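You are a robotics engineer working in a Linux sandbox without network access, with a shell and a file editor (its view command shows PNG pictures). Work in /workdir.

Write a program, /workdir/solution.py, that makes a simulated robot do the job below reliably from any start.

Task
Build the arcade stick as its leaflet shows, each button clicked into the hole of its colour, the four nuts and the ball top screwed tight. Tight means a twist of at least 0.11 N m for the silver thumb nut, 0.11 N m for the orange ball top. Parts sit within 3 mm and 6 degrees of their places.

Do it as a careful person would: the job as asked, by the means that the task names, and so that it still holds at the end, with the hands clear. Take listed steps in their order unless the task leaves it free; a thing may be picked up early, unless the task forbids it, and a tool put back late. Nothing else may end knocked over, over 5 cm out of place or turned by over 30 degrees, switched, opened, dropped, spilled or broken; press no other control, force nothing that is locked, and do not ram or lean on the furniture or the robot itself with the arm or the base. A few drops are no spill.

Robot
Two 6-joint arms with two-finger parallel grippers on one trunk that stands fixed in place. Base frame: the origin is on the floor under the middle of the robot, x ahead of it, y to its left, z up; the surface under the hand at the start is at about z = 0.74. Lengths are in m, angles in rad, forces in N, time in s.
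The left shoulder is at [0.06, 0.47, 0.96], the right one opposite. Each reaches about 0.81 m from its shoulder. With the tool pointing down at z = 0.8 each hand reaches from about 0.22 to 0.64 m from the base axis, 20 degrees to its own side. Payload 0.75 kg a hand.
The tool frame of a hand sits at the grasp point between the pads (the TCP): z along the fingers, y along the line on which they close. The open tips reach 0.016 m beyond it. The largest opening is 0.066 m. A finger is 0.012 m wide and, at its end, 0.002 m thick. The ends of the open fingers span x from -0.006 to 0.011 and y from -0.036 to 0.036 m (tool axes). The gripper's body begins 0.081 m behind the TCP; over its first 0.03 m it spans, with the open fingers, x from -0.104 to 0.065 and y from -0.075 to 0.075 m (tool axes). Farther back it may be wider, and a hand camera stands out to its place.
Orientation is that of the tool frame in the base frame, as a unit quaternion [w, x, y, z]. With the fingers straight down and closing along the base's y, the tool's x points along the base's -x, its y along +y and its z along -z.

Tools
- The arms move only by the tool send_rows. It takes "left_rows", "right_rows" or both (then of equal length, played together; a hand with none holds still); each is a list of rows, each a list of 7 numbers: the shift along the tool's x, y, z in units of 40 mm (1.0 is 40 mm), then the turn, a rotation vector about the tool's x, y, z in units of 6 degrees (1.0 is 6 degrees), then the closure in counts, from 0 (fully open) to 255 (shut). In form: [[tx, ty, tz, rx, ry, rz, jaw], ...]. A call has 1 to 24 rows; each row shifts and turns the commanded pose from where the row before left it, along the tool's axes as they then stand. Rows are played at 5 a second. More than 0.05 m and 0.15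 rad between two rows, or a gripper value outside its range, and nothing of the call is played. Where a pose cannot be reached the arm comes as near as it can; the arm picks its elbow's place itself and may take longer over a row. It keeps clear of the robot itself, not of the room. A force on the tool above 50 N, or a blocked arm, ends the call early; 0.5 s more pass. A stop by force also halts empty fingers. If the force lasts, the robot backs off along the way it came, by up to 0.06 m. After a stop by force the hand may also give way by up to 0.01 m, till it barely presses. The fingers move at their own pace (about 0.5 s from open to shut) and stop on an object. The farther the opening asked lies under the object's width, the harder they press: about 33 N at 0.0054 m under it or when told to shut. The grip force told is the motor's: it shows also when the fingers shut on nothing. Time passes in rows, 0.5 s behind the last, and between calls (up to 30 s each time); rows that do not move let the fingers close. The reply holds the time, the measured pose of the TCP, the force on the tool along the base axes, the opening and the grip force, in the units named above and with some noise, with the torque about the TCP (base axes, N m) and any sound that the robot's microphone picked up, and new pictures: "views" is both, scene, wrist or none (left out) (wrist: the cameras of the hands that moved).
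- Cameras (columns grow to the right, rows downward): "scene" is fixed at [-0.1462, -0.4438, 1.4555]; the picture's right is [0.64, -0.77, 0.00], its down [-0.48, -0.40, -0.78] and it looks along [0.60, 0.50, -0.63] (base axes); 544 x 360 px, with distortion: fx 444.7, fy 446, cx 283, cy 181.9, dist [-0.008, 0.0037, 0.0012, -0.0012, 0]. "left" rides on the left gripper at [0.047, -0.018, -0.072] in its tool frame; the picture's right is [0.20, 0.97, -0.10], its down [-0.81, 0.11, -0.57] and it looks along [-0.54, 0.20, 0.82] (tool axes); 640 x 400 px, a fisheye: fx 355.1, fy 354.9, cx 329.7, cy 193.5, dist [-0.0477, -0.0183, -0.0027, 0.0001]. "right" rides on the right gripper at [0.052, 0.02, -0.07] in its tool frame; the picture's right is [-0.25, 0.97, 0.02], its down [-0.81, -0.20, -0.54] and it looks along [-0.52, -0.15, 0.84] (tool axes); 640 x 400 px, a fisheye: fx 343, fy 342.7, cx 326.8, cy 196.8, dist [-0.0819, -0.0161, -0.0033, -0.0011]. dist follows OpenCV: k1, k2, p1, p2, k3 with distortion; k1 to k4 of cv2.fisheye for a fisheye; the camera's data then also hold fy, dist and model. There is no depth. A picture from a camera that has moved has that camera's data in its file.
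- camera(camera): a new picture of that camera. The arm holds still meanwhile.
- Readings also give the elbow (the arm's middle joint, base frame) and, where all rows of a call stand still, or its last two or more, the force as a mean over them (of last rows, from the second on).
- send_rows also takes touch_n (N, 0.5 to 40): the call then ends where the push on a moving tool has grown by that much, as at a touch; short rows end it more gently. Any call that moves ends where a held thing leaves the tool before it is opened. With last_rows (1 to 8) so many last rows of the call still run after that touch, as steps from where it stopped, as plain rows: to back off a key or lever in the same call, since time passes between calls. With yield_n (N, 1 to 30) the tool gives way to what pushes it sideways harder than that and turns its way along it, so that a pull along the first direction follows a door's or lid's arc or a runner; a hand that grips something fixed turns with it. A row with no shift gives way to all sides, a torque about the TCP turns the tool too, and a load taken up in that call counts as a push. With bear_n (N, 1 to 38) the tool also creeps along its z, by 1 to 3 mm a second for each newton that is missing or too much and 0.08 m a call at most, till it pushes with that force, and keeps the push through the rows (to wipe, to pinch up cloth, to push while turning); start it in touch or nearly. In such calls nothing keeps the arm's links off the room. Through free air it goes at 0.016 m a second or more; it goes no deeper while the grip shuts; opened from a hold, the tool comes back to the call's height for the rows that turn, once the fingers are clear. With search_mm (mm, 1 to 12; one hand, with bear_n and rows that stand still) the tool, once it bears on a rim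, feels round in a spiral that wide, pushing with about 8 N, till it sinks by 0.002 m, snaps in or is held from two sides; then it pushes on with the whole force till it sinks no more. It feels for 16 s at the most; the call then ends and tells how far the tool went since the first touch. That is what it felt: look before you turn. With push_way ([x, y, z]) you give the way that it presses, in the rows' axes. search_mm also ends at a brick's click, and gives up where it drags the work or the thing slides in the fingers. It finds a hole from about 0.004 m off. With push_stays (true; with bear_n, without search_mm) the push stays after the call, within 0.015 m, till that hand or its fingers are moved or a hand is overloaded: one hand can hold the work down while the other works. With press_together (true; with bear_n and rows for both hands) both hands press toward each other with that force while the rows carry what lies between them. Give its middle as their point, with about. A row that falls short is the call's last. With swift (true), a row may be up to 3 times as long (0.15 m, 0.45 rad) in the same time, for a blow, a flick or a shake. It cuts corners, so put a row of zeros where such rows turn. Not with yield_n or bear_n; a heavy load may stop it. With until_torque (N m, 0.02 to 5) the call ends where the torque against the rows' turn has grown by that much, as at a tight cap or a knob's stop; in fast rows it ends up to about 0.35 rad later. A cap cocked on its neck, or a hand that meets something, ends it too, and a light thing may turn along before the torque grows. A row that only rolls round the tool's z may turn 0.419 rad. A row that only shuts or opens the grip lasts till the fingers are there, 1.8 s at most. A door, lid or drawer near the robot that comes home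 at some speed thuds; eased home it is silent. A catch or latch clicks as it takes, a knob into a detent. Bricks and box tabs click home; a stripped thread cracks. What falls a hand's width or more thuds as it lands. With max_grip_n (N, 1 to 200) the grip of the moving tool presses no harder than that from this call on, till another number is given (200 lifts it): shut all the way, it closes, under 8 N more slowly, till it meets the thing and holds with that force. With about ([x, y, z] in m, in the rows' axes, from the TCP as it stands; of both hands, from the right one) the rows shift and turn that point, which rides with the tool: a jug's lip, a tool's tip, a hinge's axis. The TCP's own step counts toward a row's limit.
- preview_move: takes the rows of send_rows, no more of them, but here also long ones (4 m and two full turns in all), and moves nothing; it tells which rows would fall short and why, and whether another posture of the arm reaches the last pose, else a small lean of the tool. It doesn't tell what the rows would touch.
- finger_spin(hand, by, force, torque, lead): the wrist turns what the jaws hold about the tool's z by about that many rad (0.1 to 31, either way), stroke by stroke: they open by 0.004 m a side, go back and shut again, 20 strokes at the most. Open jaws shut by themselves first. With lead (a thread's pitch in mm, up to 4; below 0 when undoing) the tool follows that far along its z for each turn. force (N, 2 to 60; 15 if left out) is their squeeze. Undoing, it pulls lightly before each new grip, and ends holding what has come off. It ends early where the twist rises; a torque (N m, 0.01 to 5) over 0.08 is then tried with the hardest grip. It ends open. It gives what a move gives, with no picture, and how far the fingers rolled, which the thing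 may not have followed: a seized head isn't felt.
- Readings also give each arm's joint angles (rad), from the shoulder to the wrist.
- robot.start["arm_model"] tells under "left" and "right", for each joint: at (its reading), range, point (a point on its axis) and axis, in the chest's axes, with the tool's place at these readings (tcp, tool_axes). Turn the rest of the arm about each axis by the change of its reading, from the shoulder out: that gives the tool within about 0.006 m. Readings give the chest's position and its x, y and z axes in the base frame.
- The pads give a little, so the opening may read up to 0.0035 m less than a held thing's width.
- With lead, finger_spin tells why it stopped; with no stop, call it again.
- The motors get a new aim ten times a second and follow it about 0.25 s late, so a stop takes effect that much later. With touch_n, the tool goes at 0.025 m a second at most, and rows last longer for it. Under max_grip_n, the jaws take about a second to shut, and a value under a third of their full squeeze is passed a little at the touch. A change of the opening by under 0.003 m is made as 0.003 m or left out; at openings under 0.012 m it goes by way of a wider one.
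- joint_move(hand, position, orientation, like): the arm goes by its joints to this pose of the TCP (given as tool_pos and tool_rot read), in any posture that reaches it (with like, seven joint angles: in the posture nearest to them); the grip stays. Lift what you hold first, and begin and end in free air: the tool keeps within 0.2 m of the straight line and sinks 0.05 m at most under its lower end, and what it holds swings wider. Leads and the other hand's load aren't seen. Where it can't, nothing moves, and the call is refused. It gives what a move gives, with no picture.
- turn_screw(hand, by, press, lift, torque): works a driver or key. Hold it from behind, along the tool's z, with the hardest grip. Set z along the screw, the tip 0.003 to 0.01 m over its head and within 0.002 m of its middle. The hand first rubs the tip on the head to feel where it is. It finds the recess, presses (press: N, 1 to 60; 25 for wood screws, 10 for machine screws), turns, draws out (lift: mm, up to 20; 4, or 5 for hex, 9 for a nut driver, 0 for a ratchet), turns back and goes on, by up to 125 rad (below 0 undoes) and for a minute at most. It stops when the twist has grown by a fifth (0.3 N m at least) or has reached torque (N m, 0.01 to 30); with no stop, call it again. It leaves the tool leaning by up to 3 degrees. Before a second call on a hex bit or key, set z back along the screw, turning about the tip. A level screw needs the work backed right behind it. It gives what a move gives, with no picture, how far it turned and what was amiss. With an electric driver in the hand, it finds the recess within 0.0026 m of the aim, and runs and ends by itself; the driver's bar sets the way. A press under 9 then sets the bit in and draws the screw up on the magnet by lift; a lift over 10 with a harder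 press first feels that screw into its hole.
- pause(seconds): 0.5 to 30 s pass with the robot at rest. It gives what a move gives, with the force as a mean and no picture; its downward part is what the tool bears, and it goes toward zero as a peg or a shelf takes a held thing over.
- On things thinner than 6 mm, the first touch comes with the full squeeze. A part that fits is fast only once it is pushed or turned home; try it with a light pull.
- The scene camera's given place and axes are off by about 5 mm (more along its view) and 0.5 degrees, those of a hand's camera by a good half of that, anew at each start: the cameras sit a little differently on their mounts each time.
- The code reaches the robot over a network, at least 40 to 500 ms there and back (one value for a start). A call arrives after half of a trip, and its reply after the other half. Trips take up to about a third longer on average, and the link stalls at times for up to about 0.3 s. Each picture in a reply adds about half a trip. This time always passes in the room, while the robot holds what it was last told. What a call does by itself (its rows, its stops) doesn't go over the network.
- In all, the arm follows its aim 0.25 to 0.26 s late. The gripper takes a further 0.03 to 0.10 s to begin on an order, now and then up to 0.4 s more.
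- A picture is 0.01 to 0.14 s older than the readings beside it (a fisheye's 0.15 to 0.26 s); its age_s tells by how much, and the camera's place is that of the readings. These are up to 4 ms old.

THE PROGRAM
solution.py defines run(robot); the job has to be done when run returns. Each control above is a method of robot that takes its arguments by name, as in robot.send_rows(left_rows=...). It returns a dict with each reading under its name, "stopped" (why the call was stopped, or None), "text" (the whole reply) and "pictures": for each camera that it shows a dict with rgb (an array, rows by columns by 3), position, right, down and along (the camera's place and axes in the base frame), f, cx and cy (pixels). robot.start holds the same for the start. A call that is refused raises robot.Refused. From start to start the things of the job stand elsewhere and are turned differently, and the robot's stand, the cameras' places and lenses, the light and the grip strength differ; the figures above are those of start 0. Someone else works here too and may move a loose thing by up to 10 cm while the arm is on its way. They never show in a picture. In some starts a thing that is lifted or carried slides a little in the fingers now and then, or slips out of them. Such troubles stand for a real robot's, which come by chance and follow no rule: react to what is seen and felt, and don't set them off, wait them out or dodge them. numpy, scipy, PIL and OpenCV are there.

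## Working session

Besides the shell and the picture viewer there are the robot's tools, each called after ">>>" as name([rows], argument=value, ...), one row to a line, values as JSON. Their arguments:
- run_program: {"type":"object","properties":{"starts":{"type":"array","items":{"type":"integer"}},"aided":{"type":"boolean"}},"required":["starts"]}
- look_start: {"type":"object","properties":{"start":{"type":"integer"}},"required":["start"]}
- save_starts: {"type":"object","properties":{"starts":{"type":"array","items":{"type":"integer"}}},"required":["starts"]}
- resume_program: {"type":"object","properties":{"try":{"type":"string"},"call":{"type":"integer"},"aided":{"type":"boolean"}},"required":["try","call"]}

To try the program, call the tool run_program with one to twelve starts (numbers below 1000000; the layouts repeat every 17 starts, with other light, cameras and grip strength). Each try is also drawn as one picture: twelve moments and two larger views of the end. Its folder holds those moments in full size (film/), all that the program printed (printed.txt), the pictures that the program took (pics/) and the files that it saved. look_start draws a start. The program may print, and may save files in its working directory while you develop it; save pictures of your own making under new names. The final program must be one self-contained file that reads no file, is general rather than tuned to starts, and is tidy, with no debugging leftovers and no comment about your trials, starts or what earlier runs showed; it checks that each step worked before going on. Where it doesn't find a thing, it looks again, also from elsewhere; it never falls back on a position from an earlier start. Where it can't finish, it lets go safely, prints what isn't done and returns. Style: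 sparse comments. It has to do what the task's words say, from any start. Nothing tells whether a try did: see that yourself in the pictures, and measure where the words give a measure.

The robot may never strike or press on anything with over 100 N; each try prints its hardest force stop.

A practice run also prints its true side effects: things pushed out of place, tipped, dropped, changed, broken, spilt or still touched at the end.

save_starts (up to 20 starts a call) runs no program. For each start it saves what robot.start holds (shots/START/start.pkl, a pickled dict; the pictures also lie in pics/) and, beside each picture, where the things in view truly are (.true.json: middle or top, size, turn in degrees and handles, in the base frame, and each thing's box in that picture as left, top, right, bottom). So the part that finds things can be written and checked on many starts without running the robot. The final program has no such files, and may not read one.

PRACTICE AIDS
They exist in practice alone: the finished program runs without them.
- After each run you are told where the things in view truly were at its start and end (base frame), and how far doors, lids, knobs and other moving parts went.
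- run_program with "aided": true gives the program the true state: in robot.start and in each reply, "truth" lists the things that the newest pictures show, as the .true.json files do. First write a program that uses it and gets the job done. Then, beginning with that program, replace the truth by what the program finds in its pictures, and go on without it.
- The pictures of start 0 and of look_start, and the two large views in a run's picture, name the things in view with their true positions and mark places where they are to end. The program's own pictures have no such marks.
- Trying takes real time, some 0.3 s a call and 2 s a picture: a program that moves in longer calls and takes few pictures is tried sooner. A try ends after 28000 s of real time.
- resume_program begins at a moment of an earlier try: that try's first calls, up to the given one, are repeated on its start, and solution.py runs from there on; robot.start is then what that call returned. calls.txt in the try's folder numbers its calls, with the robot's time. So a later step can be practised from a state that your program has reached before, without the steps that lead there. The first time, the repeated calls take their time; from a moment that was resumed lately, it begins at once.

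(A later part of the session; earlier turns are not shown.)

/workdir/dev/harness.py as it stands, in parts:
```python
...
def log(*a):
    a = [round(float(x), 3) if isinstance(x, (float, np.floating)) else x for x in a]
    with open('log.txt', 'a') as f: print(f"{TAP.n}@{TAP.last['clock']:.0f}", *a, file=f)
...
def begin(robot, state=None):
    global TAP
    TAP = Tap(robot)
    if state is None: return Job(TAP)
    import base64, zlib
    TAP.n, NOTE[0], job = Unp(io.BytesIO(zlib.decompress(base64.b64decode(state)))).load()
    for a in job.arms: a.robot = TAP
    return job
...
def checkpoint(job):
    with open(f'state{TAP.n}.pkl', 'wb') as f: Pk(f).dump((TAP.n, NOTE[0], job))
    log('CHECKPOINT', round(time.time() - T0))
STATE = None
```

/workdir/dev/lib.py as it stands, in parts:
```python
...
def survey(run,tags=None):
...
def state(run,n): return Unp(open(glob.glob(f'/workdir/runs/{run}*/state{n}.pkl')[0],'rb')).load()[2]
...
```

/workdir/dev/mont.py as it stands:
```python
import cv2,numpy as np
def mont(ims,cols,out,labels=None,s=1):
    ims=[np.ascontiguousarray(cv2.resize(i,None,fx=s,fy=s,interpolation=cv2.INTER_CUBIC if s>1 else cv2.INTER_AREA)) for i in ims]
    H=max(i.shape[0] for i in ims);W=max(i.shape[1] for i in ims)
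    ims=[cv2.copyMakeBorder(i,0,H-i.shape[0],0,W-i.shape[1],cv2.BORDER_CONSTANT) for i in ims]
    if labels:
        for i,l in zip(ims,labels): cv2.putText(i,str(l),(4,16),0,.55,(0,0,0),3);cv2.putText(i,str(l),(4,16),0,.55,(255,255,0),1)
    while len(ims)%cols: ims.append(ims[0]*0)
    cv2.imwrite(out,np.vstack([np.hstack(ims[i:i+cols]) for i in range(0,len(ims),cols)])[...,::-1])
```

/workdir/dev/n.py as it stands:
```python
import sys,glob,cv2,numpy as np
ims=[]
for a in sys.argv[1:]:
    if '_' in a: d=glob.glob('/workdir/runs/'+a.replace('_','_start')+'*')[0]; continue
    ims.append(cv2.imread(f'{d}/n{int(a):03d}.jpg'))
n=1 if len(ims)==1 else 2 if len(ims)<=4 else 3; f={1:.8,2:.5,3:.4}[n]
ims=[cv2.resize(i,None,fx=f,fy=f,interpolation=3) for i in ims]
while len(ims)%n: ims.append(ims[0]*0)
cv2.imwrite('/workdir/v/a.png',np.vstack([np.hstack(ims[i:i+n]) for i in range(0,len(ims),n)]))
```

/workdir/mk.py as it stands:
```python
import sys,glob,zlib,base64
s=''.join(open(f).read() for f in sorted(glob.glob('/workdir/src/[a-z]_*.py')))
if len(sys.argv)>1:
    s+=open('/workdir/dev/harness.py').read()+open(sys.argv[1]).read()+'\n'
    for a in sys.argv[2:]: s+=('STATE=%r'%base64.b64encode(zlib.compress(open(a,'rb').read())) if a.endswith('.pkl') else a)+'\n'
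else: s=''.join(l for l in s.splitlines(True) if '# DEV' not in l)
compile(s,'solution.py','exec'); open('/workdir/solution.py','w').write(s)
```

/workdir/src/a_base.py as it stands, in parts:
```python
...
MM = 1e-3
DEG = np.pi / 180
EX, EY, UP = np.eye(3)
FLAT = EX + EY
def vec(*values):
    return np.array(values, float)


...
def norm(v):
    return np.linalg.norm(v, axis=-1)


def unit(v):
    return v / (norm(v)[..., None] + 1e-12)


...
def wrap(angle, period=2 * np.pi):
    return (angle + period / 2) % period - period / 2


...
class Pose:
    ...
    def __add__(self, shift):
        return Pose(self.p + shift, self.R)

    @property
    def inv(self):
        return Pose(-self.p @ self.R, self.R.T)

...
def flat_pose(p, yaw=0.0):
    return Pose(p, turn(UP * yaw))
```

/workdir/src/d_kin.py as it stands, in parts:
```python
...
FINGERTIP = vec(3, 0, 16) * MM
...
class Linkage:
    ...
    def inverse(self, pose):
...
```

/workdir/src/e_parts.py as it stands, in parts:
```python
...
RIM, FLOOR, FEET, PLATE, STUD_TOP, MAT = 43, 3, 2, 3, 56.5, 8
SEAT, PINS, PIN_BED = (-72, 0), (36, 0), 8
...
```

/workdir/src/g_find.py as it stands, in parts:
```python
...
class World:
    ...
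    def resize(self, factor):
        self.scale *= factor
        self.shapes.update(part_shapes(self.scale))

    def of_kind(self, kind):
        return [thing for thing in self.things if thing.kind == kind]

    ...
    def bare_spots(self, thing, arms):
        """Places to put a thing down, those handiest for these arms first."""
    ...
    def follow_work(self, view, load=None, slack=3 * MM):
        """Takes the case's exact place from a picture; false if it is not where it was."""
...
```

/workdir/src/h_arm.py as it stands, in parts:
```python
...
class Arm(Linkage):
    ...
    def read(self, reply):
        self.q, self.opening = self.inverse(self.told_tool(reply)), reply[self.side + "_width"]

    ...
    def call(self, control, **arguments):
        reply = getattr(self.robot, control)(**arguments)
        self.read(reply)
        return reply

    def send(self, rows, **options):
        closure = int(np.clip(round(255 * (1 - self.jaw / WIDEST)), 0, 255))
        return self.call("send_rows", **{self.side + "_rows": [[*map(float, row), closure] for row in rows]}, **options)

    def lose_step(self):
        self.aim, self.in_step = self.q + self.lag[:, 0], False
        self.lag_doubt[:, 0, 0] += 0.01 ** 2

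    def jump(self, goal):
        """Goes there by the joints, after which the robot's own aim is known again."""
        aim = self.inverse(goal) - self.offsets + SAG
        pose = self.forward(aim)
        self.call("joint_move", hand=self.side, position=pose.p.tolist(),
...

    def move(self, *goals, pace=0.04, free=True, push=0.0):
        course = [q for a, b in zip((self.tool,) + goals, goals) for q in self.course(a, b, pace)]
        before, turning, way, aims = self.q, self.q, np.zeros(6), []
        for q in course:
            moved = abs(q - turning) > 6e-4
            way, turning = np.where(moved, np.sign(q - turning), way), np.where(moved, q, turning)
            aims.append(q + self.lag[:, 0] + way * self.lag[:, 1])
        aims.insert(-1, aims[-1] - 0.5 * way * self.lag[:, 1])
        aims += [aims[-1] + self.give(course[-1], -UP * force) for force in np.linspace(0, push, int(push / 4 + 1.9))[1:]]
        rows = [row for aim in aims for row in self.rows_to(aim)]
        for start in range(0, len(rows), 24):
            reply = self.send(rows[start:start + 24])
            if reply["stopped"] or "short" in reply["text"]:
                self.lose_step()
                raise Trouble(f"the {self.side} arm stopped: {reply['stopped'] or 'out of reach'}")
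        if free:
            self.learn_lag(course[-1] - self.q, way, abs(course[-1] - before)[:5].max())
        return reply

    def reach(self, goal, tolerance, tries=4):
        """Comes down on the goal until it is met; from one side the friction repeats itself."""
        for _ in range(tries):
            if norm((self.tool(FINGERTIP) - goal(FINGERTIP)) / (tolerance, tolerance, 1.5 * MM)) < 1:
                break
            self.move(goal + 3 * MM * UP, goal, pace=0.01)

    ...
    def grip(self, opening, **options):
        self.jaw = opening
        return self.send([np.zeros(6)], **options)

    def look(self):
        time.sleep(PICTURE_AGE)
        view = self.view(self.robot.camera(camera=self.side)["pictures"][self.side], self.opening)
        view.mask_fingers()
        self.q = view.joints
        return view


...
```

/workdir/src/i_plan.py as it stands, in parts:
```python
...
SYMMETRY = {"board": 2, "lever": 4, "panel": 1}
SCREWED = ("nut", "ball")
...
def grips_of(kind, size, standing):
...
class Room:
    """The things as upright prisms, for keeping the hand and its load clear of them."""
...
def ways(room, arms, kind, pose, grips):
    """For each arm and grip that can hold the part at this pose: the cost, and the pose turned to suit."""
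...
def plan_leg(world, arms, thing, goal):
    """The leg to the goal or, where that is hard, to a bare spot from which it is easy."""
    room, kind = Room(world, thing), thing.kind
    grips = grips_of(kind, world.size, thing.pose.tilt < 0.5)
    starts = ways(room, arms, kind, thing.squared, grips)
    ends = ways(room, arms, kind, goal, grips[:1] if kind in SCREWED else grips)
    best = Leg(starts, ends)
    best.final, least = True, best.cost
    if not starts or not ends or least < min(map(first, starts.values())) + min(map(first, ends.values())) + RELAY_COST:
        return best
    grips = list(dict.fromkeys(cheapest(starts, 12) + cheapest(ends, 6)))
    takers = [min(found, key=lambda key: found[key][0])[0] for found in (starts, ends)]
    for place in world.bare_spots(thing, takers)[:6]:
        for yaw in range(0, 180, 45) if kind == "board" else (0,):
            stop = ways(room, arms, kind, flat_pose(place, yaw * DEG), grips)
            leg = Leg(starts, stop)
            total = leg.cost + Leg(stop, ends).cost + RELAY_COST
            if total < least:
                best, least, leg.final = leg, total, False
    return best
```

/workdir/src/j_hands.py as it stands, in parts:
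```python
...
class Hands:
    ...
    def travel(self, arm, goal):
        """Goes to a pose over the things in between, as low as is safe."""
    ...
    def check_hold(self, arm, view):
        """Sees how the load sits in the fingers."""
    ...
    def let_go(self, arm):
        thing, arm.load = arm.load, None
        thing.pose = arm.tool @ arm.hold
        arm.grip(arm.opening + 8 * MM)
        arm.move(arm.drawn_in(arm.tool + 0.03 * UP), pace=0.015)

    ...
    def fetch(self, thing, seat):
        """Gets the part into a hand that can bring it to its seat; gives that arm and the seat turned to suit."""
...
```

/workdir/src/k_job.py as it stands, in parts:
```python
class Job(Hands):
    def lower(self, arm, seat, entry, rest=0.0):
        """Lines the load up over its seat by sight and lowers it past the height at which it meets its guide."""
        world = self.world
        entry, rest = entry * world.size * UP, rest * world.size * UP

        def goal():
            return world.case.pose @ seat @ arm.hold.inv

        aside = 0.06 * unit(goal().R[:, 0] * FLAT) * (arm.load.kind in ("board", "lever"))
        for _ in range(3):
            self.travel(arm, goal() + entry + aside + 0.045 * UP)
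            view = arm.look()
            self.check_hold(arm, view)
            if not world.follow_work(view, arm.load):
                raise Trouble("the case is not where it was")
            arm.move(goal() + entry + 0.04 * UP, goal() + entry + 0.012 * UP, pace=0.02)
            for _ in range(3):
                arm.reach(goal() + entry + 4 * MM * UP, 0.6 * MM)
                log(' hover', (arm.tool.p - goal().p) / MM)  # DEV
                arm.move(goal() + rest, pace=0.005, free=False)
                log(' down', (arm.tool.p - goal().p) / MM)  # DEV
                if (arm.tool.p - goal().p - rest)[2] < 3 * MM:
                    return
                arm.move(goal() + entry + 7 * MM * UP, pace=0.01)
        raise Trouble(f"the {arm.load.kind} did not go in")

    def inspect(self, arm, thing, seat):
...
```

View /workdir/v/a.png

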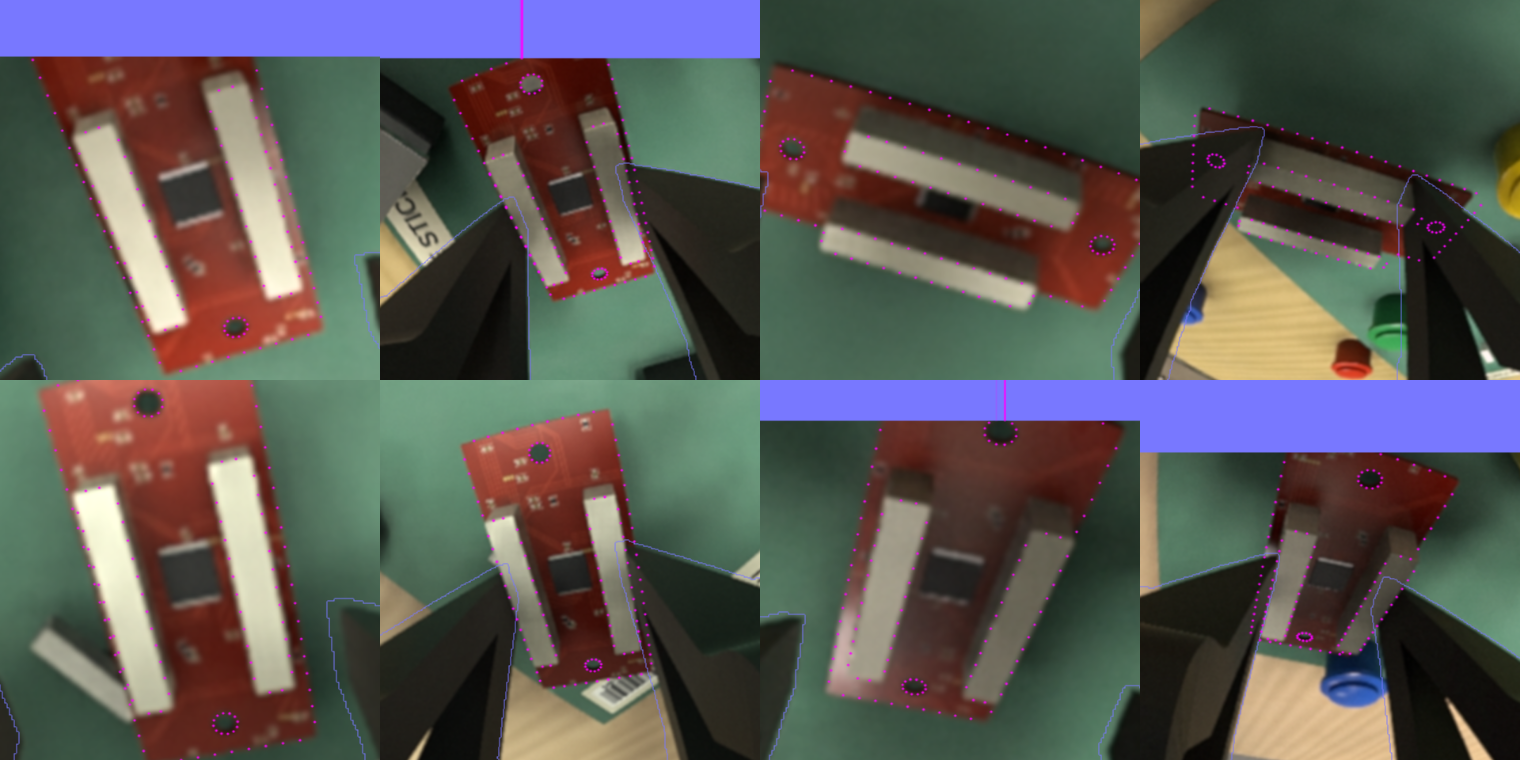

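```bash
cd /workdir && python3 - <<'E'
p='src/i_plan.py'; s=open(p).read()
s=s.replace("grips[:1] if kind in SCREWED else grips)","grips[:1] if kind in SCREWED else [grip for grip in grips if not grip.cost])")
open(p,'w').write(s)
p='src/k_job.py'; s=open(p).read()
s=s.replace("aside = 0.06 *","aside = -0.04 *")
open(p,'w').write(s)
p='src/h_arm.py'; s=open(p).read()
old=s[s.index("        rows = [row for aim in aims"):s.index("        if free:")]
s=s.replace(old,"        reply = self.play(aims)\n")
s=s.replace("    def move(self, *goals",'''    def play(self, aims):
'''+old+'''        return reply

    def rub(self, depth, width):
        """Bears down lightly while the wrist alone sweeps the fingertips over a small square."""
        tool, frames = self.frames(self.q + self.offsets)
        levers = norm(np.cross(frames[3:5, 1], tool(FINGERTIP) - frames[3:5, 0]) * FLAT)
        sunk = self.aim + self.inverse(tool + -depth * UP) - self.inverse(tool)
        slow = np.r_[-1, np.linspace(-1, 1, 20), -0.3, 0]
        fast = np.r_[0, np.resize([1, 1, -1, -1], 20), 0, 0]
        sweep = np.c_[slow, fast] * (width / levers + self.lag[3:5, 1])
        sunk[3:5] = self.q[3:5] + self.lag[3:5, 0]
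        return self.play([sunk + np.r_[0, 0, 0, turns, 0] for turns in sweep])

    def move(self, *goals''')
open(p,'w').write(s)
E
cat > dev/x5.py <<'E'
def trials(job,arm,seat,entry):
    W=job.world; e=entry*W.size*UP; rng=np.random.default_rng(0)
    goal=lambda: W.case.pose@seat@arm.hold.inv
    for k in range(3):
        job.travel(arm,goal()+e-0.04*unit(goal().R[:,0]*FLAT)+.045*UP); v=arm.look(); job.check_hold(arm,v); W.follow_work(v,arm.load)
        arm.move(goal()+e+.04*UP,goal()+e+.012*UP,pace=.02)
        for i in range(8):
            d=vec(*rng.uniform(-1,1,2),0)*MM*(1.5 if k==1 else .7)*(i>0); g=goal()+d
            arm.reach(g+e+4*MM*UP,.6*MM); h=(arm.tool.p-goal().p)/MM
            if k==1: arm.rub((h[2]*MM-e[2])+2.5*MM,2*MM)
            else: arm.move(g+e+-4*MM*UP,pace=.004,free=False)
            o=(arm.tool.p-goal().p)/MM; log('RUB' if k==1 else 'PECK',h,o,'IN' if o[2]*MM<e[2]-1.2*MM else '')
            arm.move(g+e+8*MM*UP,pace=.01)
def run(robot):
    job=begin(robot,STATE); W=job.world
    if STATE is None: job.survey(); checkpoint(job)
    for kind,p,entry in (('board',(*PINS,PIN_BED),10),('lever',(*SEAT,FLOOR),10)):
        t=W.of_kind(kind)[0]
        arm,seat=job.fetch(t,Pose(vec(*p)*W.size)); checkpoint(job); trials(job,arm,seat,entry); job.lower(arm,seat,entry); job.let_go(arm)
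        job.inspect(arm,t,seat); checkpoint(job)
E
python3 mk.py dev/x5.py
```

```text
(no output)
```

>>> run_program(starts=[104,114])

```text
start 104: the program crashed; ended at 68 s after 45 calls; force stops 0; side effects: none; picture: runs/020_start104/film.png
truly, at the start (base frame, m): encoder board middle [0.546, -0.125, 0.752], turned -89.0 degrees; lever unit middle [0.617, -0.15, 0.779], turned -62.0 degrees; control panel middle [0.429, 0.424, 0.754], turned 2.0 degrees; shaft sleeve middle [0.469, 0.032, 0.754], turned -132.0 degrees; dust washer middle [0.316, 0.148, 0.748], turned -118.0 degrees; silver thumb nut middle [0.268, 0.354, 0.746], turned 44.0 degrees; silver thumb nut middle [0.323, 0.197, 0.746], turned -133.0 degrees; silver thumb nut middle [0.358, 0.236, 0.746], turned -114.0 degrees; silver thumb nut middle [0.35, 0.178, 0.746], turned 84.0 degrees; red arcade button middle [0.52, -0.204, 0.745], turned -169.0 degrees; red arcade button middle [0.4, 0.009, 0.753], turned -163.0 degrees; yellow arcade button middle [0.339, 0.068, 0.753], turned -70.0 degrees; yellow arcade button middle [0.368, -0.055, 0.753], turned -29.0 degrees; green arcade button middle [0.312, 0.022, 0.753], turned -5.0 degrees; green arcade button middle [0.456, -0.143, 0.753], turned 80.0 degrees; blue arcade button middle [0.41, -0.275, 0.745], turned 142.0 degrees
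truly, at the end (base frame, m): encoder board middle [0.546, -0.125, 0.752], turned -89.0 degrees; lever unit middle [0.617, -0.15, 0.779], turned -62.0 degrees; control panel middle [0.429, 0.424, 0.754], turned 2.0 degrees; shaft sleeve middle [0.469, 0.032, 0.754], turned -132.0 degrees; dust washer middle [0.316, 0.148, 0.748], turned -118.0 degrees; silver thumb nut middle [0.268, 0.354, 0.746], turned 44.0 degrees; silver thumb nut middle [0.323, 0.197, 0.746], turned -133.0 degrees; silver thumb nut middle [0.358, 0.236, 0.746], turned -114.0 degrees; silver thumb nut middle [0.35, 0.178, 0.746], turned 84.0 degrees; red arcade button middle [0.52, -0.204, 0.745], turned -169.0 degrees; red arcade button middle [0.4, 0.009, 0.753], turned -163.0 degrees; yellow arcade button middle [0.339, 0.068, 0.753], turned -70.0 degrees; yellow arcade button middle [0.368, -0.055, 0.753], turned -29.0 degrees; green arcade button middle [0.312, 0.022, 0.753], turned -5.0 degrees; green arcade button middle [0.456, -0.143, 0.753], turned 80.0 degrees; blue arcade button middle [0.41, -0.275, 0.745], turned 142.0 degrees
Traceback (most recent call last):
  File "solution.py", line 1487, in run
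    arm,seat=job.fetch(t,Pose(vec(*p)*W.size)); checkpoint(job); trials(job,arm,seat,entry); job.lower(arm,seat,entry); job.let_go(arm)
             ~~~~~~~~~^^^^^^^^^^^^^^^^^^^^^^^^
  File "solution.py", line 1366, in fetch
    raise Trouble(f"no way to bring the {thing.kind} to its place")
<run_path>.Trouble: no way to bring the board to its place

start 114: the program crashed; ended at 136 s after 68 calls; force stops 0; side effects: as encoder is still touched; picture: runs/020_start114/film.png
truly, at the start (base frame, m): encoder board middle [0.546, -0.156, 0.751], turned 141.0 degrees; lever unit middle [0.618, 0.128, 0.778], turned 22.0 degrees; control panel middle [0.475, 0.399, 0.753], turned -1.0 degrees; shaft sleeve middle [0.326, 0.293, 0.753], turned -112.0 degrees; dust washer middle [0.342, 0.127, 0.747], turned 68.0 degrees; silver thumb nut middle [0.305, 0.205, 0.745], turned 75.0 degrees; silver thumb nut middle [0.306, 0.287, 0.745], turned 176.0 degrees; silver thumb nut middle [0.389, 0.292, 0.745], turned 10.0 degrees; silver thumb nut middle [0.372, 0.191, 0.745], turned 100.0 degrees; red arcade button middle [0.35, 0.018, 0.752], turned 96.0 degrees; red arcade button middle [0.287, -0.045, 0.752], turned -160.0 degrees; yellow arcade button middle [0.381, -0.058, 0.752], turned -25.0 degrees; yellow arcade button middle [0.409, -0.007, 0.752], turned 107.0 degrees; green arcade button middle [0.454, -0.084, 0.752], turned -5.0 degrees; green arcade button middle [0.296, 0.043, 0.752], turned 129.0 degrees; blue arcade button middle [0.364, -0.194, 0.752], turned -173.0 degrees
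truly, at the end (base frame, m): encoder board middle [0.331, -0.101, 0.775], turned -46.0 degrees; lever unit middle [0.618, 0.128, 0.778], turned 22.0 degrees; control panel middle [0.475, 0.399, 0.753], turned -1.0 degrees; shaft sleeve middle [0.326, 0.293, 0.753], turned -112.0 degrees; silver thumb nut middle [0.306, 0.287, 0.745], turned 176.0 degrees; red arcade button middle [0.35, 0.018, 0.752], turned 96.0 degrees; red arcade button middle [0.287, -0.045, 0.752], turned -160.0 degrees; yellow arcade button middle [0.381, -0.058, 0.752], turned -25.0 degrees; yellow arcade button middle [0.409, -0.007, 0.752], turned 107.0 degrees; green arcade button middle [0.454, -0.084, 0.752], turned -5.0 degrees; green arcade button middle [0.296, 0.043, 0.752], turned 129.0 degrees; blue arcade button middle [0.364, -0.194, 0.752], turned -173.0 degrees; blue arcade button middle [0.288, -0.187, 0.752], turned -51.0 degrees; small start button middle [0.558, -0.253, 0.744], turned -42.0 degrees; orange ball top middle [0.478, -0.212, 0.754], turned -139.0 degrees; green job board middle [0.471, 0.143, 0.741], turned -94.0 degrees
Traceback (most recent call last):
  File "solution.py", line 1487, in run
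    arm,seat=job.fetch(t,Pose(vec(*p)*W.size)); checkpoint(job); trials(job,arm,seat,entry); job.lower(arm,seat,entry); job.let_go(arm)
                                                                 ~~~~~~^^^^^^^^^^^^^^^^^^^^
  File "solution.py", line 1473, in trials
    job.travel(arm,goal()+e-0.04*unit(goal().R[:,0]*FLAT)+.045*UP); v=arm.look(); job.check_hold(arm,v); W.follow_work(v,arm.load)
                   ~~~~~~~~^~~~~~~~~~~~~~~~~~~~~~~~~~~~~~
TypeError: unsupported operand type(s) for -: 'Pose' and 'float'
```

```bash
cd /workdir && cat runs/020_start104/log.txt runs/020_start114/log.txt
```

```text
45@68 survey 20 0.956 [array([ 0.05, -0.07, -0.17,  0.09,  0.02,  5.32]), array([ 0.57,  0.2 , -0.58, -1.53, -0.01,  0.93])]
45@68 CHECKPOINT 81
45@79 survey 20 0.965 [array([-1.9 ,  0.19,  0.01,  4.82,  0.28,  0.43]), array([ 1.39, -0.01,  0.34, -4.06, -0.01,  1.02])]
45@79 CHECKPOINT 90
45@79 LEG board right 0 False [ 543.16 -156.54  745.85] [ 325.   -103.    737.17]
47@94    #1 refind board 0.84/1.00 [ 0.68 -0.07 -0.62] [0.3 0.2 0.3] 0.841
50@99 gripped board 27.9 28.94 [-0.28  0.81 -0.46]
52@101    #2 hold board 0.81/0.81 [0.81 0.58 0.53] [-0.2  0.5 -0.2]
58@114 LEG board left 16 True [ 327.02 -101.87  737.17] [482.39 107.   746.81]
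62@127    #3 refind board 0.87/0.95 [-0.68 -0.18  2.64] [-0.2 -0.3 -0.5] 0.871
66@134 gripped board 27.9 28.94 [-0.3  -0.07  0.24]
68@135    #4 hold board 0.75/0.76 [-0.94  1.53  1.03] [ 0.7 -0.   0.3]
68@135 CHECKPOINT 141
```

```bash
cd /workdir && python3 - <<'E'
import glob
p='src/a_base.py'; s=open(p).read()
s=s.replace('''        return Pose(self.p + shift, self.R)
''','''        return Pose(self.p + shift, self.R)

    def __sub__(self, shift):
        return Pose(self.p - shift, self.R)
''')
open(p,'w').write(s)
for p in glob.glob('src/*.py'):
    s=open(p).read(); open(p,'w').write(s.replace(' + -',' - '))
p='dev/x5.py'; s=open(p).read()
s=s.replace("arm,seat=job.fetch(t,Pose(vec(*p)*W.size)); checkpoint(job);","arm,seat=get(job,t,p);").replace("        t=W.of_kind(kind)[0]\n","        t=W.of_kind(kind)[0]\n        if t.seat is not None: continue\n")
open(p,'w').write(s)
open('dev/harness.py','a').write('''def get(job, t, p):
    W = job.world; seat = Pose(vec(*p) * W.size)
    for a in job.arms:
        if a.load is t:
            n = SYMMETRY.get(t.kind, 24); y = (W.case.pose.inv @ t.pose).yaw
            return a, getattr(job, 'seat', flat_pose(seat.p, y - wrap(y, 2 * np.pi / n)))
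    a, job.seat = job.fetch(t, seat); checkpoint(job); return a, job.seat
''')
E
python3 mk.py dev/x5.py runs/020_start114/state68.pkl
cat > /tmp/t.py <<'E'
import sys; sys.path.insert(0,'/workdir/dev')
from lib import *
job=state('020_start104',45); W=job.world; t=W.of_kind('board')[0]; room=Room(W,t); G=grips_of('board',W.size,True)
for P in (t.squared,W.case.pose@Pose(vec(*PINS,PIN_BED)*W.size)):
    print(P.p,[(a.side[0],round(g.lean/DEG),g.cost,round(c[0],1)) for (a,g),c in ways(room,job.arms,'board',P,G).items()])
print(np.array(W.bare_spots(t,job.arms[::-1])))
E
python3 /tmp/t.py
```

```text
[ 0.55 -0.13  0.75] [('r', 8, 0.0, np.float64(1.2)), ('r', 16, 0.0, np.float64(1.4)), ('r', 24, 0.0, np.float64(1.7)), ('r', 32, 0.0, np.float64(2.2)), ('r', 40, 0.0, np.float64(3.2)), ('r', 48, 0.0, np.float64(3.8)), ('r', -12, 0.0, np.float64(1.5)), ('r', -24, 0.0, np.float64(1.5)), ('r', -36, 0.0, np.float64(2.4)), ('r', -48, 0.0, np.float64(3.0)), ('r', 8, 0.0, np.float64(1.2)), ('r', 16, 0.0, np.float64(1.4)), ('r', 24, 0.0, np.float64(1.7)), ('r', 32, 0.0, np.float64(2.2)), ('r', 40, 0.0, np.float64(3.2)), ('r', 48, 0.0, np.float64(3.8)), ('r', -12, 0.0, np.float64(1.5)), ('r', -24, 0.0, np.float64(1.5)), ('r', -36, 0.0, np.float64(2.4)), ('r', -48, 0.0, np.float64(3.0)), ('r', 8, 0.7, np.float64(1.0)), ('r', 16, 0.7, np.float64(1.2)), ('r', 24, 0.7, np.float64(1.6)), ('r', 32, 0.7, np.float64(2.1)), ('r', 40, 0.7, np.float64(3.2)), ('r', -12, 0.7, np.float64(1.5)), ('r', -24, 0.7, np.float64(1.8)), ('r', -36, 0.7, np.float64(2.5)), ('r', -48, 0.7, np.float64(3.6)), ('r', 0, 0.7, np.float64(1.8)), ('r', 8, 0.7, np.float64(1.3)), ('r', 16, 0.7, np.float64(1.2)), ('r', 24, 0.7, np.float64(1.5)), ('r', 32, 0.7, np.float64(2.1)), ('r', 40, 0.7, np.float64(3.2)), ('r', -12,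 0.7, np.float64(1.4)), ('r', -24, 0.7, np.float64(1.8)), ('r', -36, 0.7, np.float64(2.5)), ('r', -48, 0.7, np.float64(3.6))]
[0.46 0.14 0.75] [('l', 0, 0.0, np.float64(0.3)), ('l', 8, 0.0, np.float64(0.5)), ('l', 16, 0.0, np.float64(0.8)), ('l', 24, 0.0, np.float64(1.2)), ('l', 32, 0.0, np.float64(1.7)), ('l', 40, 0.0, np.float64(2.3)), ('l', 48, 0.0, np.float64(3.0)), ('l', 56, 0.0, np.float64(4.8)), ('l', -12, 0.0, np.float64(0.5)), ('l', -24, 0.0, np.float64(1.2)), ('l', -36, 0.0, np.float64(3.5)), ('l', 0, 0.0, np.float64(0.3)), ('l', 8, 0.0, np.float64(0.5)), ('l', 16, 0.0, np.float64(0.8)), ('l', 24, 0.0, np.float64(1.2)), ('l', 32, 0.0, np.float64(1.7)), ('l', 40, 0.0, np.float64(2.3)), ('l', 48, 0.0, np.float64(3.0)), ('l', 56, 0.0, np.float64(4.8)), ('l', -12, 0.0, np.float64(0.5)), ('l', -24, 0.0, np.float64(1.2)), ('l', -36, 0.0, np.float64(3.5)), ('l', 0, 0.7, np.float64(1.0)), ('l', 8, 0.7, np.float64(1.2)), ('l', 16, 0.7, np.float64(1.5)), ('l', 24, 0.7, np.float64(2.0)), ('l', 32, 0.7, np.float64(2.5)), ('l', 40, 0.7, np.float64(3.2)), ('l', 48, 0.7, np.float64(6.6)), ('l', -12, 0.7, np.float64(1.2)), ('l', -24, 0.7, np.float64(2.0)), ('l', -36, 0.7, np.float64(2.8)), ('l', 0, 0.7, np.float64(1.0)), ('l', 8, 0.7, np.float64(1.2)), ('l', 16, 0.7, np.float64(1.5)), ('l', 24, 0.7, np.float64(1.9)), ('l', 32, 0.7, np.float64(2.5)), ('l', -12, 0.7, np.float64(1.3)), ('l', -24, 0.7, np.float64(2.0)), ('l', -36, 0.7, np.float64(3.1)), ('l', -48, 0.7, np.float64(7.0))]
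[[ 0.33 -0.12  0.74]
 [ 0.36 -0.13  0.74]
 [ 0.51 -0.02  0.74]
 [ 0.54 -0.    0.74]
 [ 0.32  0.29  0.74]
 [ 0.4  -0.13  0.74]
 [ 0.5  -0.06  0.74]
 [ 0.54 -0.04  0.74]]
```

>>> resume_program(try="020_start114", call=68)

```text
start 114: the program crashed; ended at 581 s after 279 calls; force stops 0; side effects: as lever is still touched; picture: runs/021_start114/film.png
truly, at the start (base frame, m): encoder board middle [0.546, -0.156, 0.751], turned 141.0 degrees; lever unit middle [0.618, 0.128, 0.778], turned 22.0 degrees; control panel middle [0.475, 0.399, 0.753], turned -1.0 degrees; shaft sleeve middle [0.326, 0.293, 0.753], turned -112.0 degrees; dust washer middle [0.342, 0.127, 0.747], turned 68.0 degrees; silver thumb nut middle [0.305, 0.205, 0.745], turned 75.0 degrees; silver thumb nut middle [0.306, 0.287, 0.745], turned 176.0 degrees; silver thumb nut middle [0.389, 0.292, 0.745], turned 10.0 degrees; silver thumb nut middle [0.372, 0.191, 0.745], turned 100.0 degrees; red arcade button middle [0.35, 0.018, 0.752], turned 96.0 degrees; red arcade button middle [0.287, -0.045, 0.752], turned -160.0 degrees; yellow arcade button middle [0.381, -0.058, 0.752], turned -25.0 degrees; yellow arcade button middle [0.409, -0.007, 0.752], turned 107.0 degrees; green arcade button middle [0.454, -0.084, 0.752], turned -5.0 degrees; green arcade button middle [0.296, 0.043, 0.752], turned 129.0 degrees; blue arcade button middle [0.364, -0.194, 0.752], turned -173.0 degrees
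truly, at the end (base frame, m): encoder board middle [0.485, 0.107, 0.753], turned -94.0 degrees; lever unit middle [0.528, 0.234, 0.835], turned 84.0 degrees; control panel middle [0.475, 0.399, 0.753], turned -1.0 degrees; shaft sleeve middle [0.326, 0.293, 0.753], turned -112.0 degrees; dust washer middle [0.342, 0.127, 0.746], turned 68.0 degrees; silver thumb nut middle [0.305, 0.205, 0.745], turned 75.0 degrees; silver thumb nut middle [0.306, 0.287, 0.745], turned 176.0 degrees; silver thumb nut middle [0.389, 0.292, 0.745], turned 10.0 degrees; silver thumb nut middle [0.372, 0.191, 0.745], turned 100.0 degrees; red arcade button middle [0.35, 0.018, 0.752], turned 96.0 degrees; red arcade button middle [0.287, -0.045, 0.752], turned -160.0 degrees; yellow arcade button middle [0.381, -0.058, 0.752], turned -25.0 degrees; yellow arcade button middle [0.409, -0.007, 0.752], turned 107.0 degrees; green arcade button middle [0.454, -0.084, 0.752], turned -5.0 degrees; green arcade button middle [0.296, 0.043, 0.752], turned 129.0 degrees; blue arcade button middle [0.364, -0.194, 0.752], turned -173.0 degrees
Traceback (most recent call last):
  File "solution.py", line 1498, in run
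    arm,seat=get(job,t,p); trials(job,arm,seat,entry); job.lower(arm,seat,entry); job.let_go(arm)
                                                       ~~~~~~~~~^^^^^^^^^^^^^^^^
  File "solution.py", line 1394, in lower
    raise Trouble("the case is not where it was")
<run_path>.Trouble: the case is not where it was
```

```bash
cd /workdir && cat runs/021_start114/log.txt
```

```text
70@140    #5 hold board 0.79/0.76 [-0.05 -0.05  0.02] [ 0.1  0.2 -0. ]
70@140    #6 work case 0.60/0.10 [ 0.75 -1.23 -0.45] [ 0.   0.  -0.1]
76@149 PECK [-0.93 -0.25 12.35] [-0.16  0.1  10.57] 
82@157 PECK [-1.44 -1.11 11.33] [ 0.54 -1.88 11.12] 
88@165 PECK [ 0.86  1.13 11.9 ] [ 1.29 -0.94 11.3 ] 
92@170 PECK [ 0.61  0.29 13.48] [ 2.61 -1.31 11.04] 
97@177 PECK [-0.1   1.02 13.28] [-0.38  0.58  9.79] 
100@180 PECK [ 0.87 -0.8  13.62] [ 2.23 -1.46 11.12] 
104@186 PECK [ 0.59 -0.51 13.16] [ 2.33 -1.89 11.35] 
107@190 PECK [ 0.49 -0.23 14.57] [-0.17  0.08 10.08] 
110@193    #7 hold board 0.74/0.76 [-0.   -0.07 -0.04] [-0.1  0.   0. ]
110@193    #8 work case 0.67/0.10 [ 0.15 -0.07  0.16] [-0.  0.  0.]
116@206 RUB [ 1.63 -0.45 13.96] [-0.78  0.97  7.21] IN
121@217 RUB [-0.66 -0.29 13.19] [-1.31 -0.96 10.97] 
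125@226 RUB [-1.6  -1.   13.19] [-2.28 -2.29 10.96] 
131@238 RUB [ 0.36  0.64 11.78] [-0.96  0.39  8.2 ] IN
135@247 RUB [ 0.68 -0.65 14.44] [ 1.33 -2.73 11.27] 
141@259 RUB [ 0.75  2.05 12.84] [-1.01  1.71  6.67] IN
146@270 RUB [ 0.38  0.56 14.05] [-1.    1.6   4.62] IN
149@278 RUB [ 0.56 -0.88 13.66] [ 0.29 -2.13 10.87] 
152@281    #9 hold board 0.73/0.76 [ 0.01 -0.05 -0.01] [-0.4  0.   0. ]
152@281    #10 work case 0.64/0.10 [-0.12  0.01 -0.04] [ 0.  -0.   0.1]
158@291 PECK [ 0.32 -0.56 14.31] [-0.7   0.57  6.52] IN
163@298 PECK [-0.4  -0.28 13.85] [ 1.6  -1.9  10.94] 
169@306 PECK [ 0.51 -0.31 13.47] [ 2.12 -2.29 11.03] 
172@310 PECK [ 0.46  0.3  14.19] [ 2.83 -1.86 11.09] 
178@318 PECK [-0.41 -1.05 12.62] [ 1.14 -2.11 11.1 ] 
184@326 PECK [ 0.06  0.84 12.7 ] [ 2.77 -1.42 10.89] 
189@333 PECK [-0.61  0.31 13.66] [ 0.56 -0.52 10.77] 
195@341 PECK [-1.26  0.51 12.26] [-0.11  0.13 10.47] 
198@344    #11 hold board 0.71/0.76 [ 0.01 -0.08 -0.07] [-0.1 -0.  -0. ]
198@344    #12 work case 0.64/0.11 [0.14 0.4  0.01] [ 0.  0. -0.]
203@352  hover [-0.45  0.61 11.66]
204@354  down [-0.71  0.1   2.83]
208@358    #13 work case 0.62/0.23 [-0.21 -0.48 -0.27] [-0.  -0.  -0.2]
208@358    #14 inspect board 0.75/0.77 [-1.25  0.91 -0.91] [-0.5  0.5 -0.1]
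208@358 SEAT board [-1.4  -1.77  2.18] [-0.56 -0.28  0.07]
208@358 CHECKPOINT 377
208@358 LEG lever left 24 True [615.75 127.27 737.16] [490.1  209.57 741.42]
210@362    #15 refind lever 0.72/0.61 [-1.06  0.18 -0.08] [-0.3 -0.3  0. ] 0.718
216@372 gripped lever 7.7 8.682 [ 3.48 -0.51  2.05]
218@373    #16 hold lever 0.60/0.58 [-0.36  0.98  1.  ] [-0.4 -0.1 -0.1]
218@373 CHECKPOINT 390
220@378    #17 hold lever 0.43/0.56 [-0.27 -0.4   0.56] [ 1.5 -0.1 -0.9]
220@378    #18 work case 0.00/0.00 [-0.01  0.01  0.6 ] [-0. -0. -0.]
226@387 PECK [ 0.14  0.83 12.53] [-0.47  1.62  6.53] IN
232@395 PECK [-1.28 -0.32 12.63] [ 1.25 -1.96 11.7 ] 
238@403 PECK [ 0.22  0.25 13.31] [ 0.46 -0.69 11.72] 
244@411 PECK [ 0.19  0.15 13.13] [-0.19  1.59  4.51] IN
247@415 PECK [ 0.11  0.15 13.84] [ 0.44  1.35 10.57] 
253@423 PECK [ 1.27 -0.56 12.73] [ 3.74 -2.93 11.67] 
256@427 PECK [ 0.91 -0.59 13.84] [ 3.55 -2.93 11.57] 
260@432 PECK [ 0.38 -0.26 13.63] [ 2.71 -1.56 11.67] 
263@436    #19 hold lever 0.43/0.56 [-0.36 -0.33  0.55] [ 1.6 -0.2 -1.4]
263@436    #20 work case 0.00/0.00 [-0.01  0.01  0.6 ] [-0. -0. -0.]
267@446 RUB [ 0.21 -0.02 13.64] [-0.85  2.83  6.05] IN
271@456 RUB [-0.5  -0.23 12.73] [-1.06  2.06  9.6 ] 
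275@465 RUB [-0.98 -0.8  13.95] [-1.1   2.5   5.75] IN
279@474 RUB [ 0.42  0.78 13.44] [-0.27  1.6   6.5 ] IN
285@486 RUB [ 0.4  -0.83 12.04] [0.12 1.41 8.21] IN
289@496 RUB [ 1.71  1.63 14.31] [-0.8   1.66  6.24] IN
293@505 RUB [ 0.62  0.16 14.32] [-0.94  2.52  4.56] IN
299@517 RUB [ 0.54 -0.12 12.47] [ 1.51  0.65 11.38] 
302@520    #21 hold lever 0.48/0.54 [-0.72 -0.49  1.14] [ 1.1 -1.3 -2.5]
302@520    #22 work case 0.00/0.00 [-0.01  0.01  0.6 ] [-0. -0. -0.]
308@530 PECK [-0.65  0.3  12.75] [-0.22 -0.27 11.42] 
312@535 PECK [ 0.06 -0.29 13.48] [ 2.85 -1.82 11.34] 
318@543 PECK [-0.06  1.65 11.73] [ 1.44 -0.45 11.56] 
324@551 PECK [ 0.15  0.21 13.67] [ 2.88 -1.48 11.45] 
329@557 PECK [ 0.09 -0.44 13.53] [ 1.93 -1.06 11.27] 
332@561 PECK [-0.07 -0.2  12.95] [ 2.5  -1.86 11.56] 
338@569 PECK [-1.16  1.13 12.61] [-0.32  0.04 11.5 ] 
344@577 PECK [-1.14  0.5  12.85] [ 1.77 -1.52 11.34] 
347@580    #23 hold lever 0.48/0.56 [-0.26 -0.14  0.36] [ 0.9 -0.2 -3.3]
347@580    #24 work case 0.00/0.00 [-0.01  0.01  0.6 ] [-0. -0. -0.]
```

```bash
cd /workdir; python3 dev/n.py 021_114 13 15 16 18
```

```text
(no output)
```

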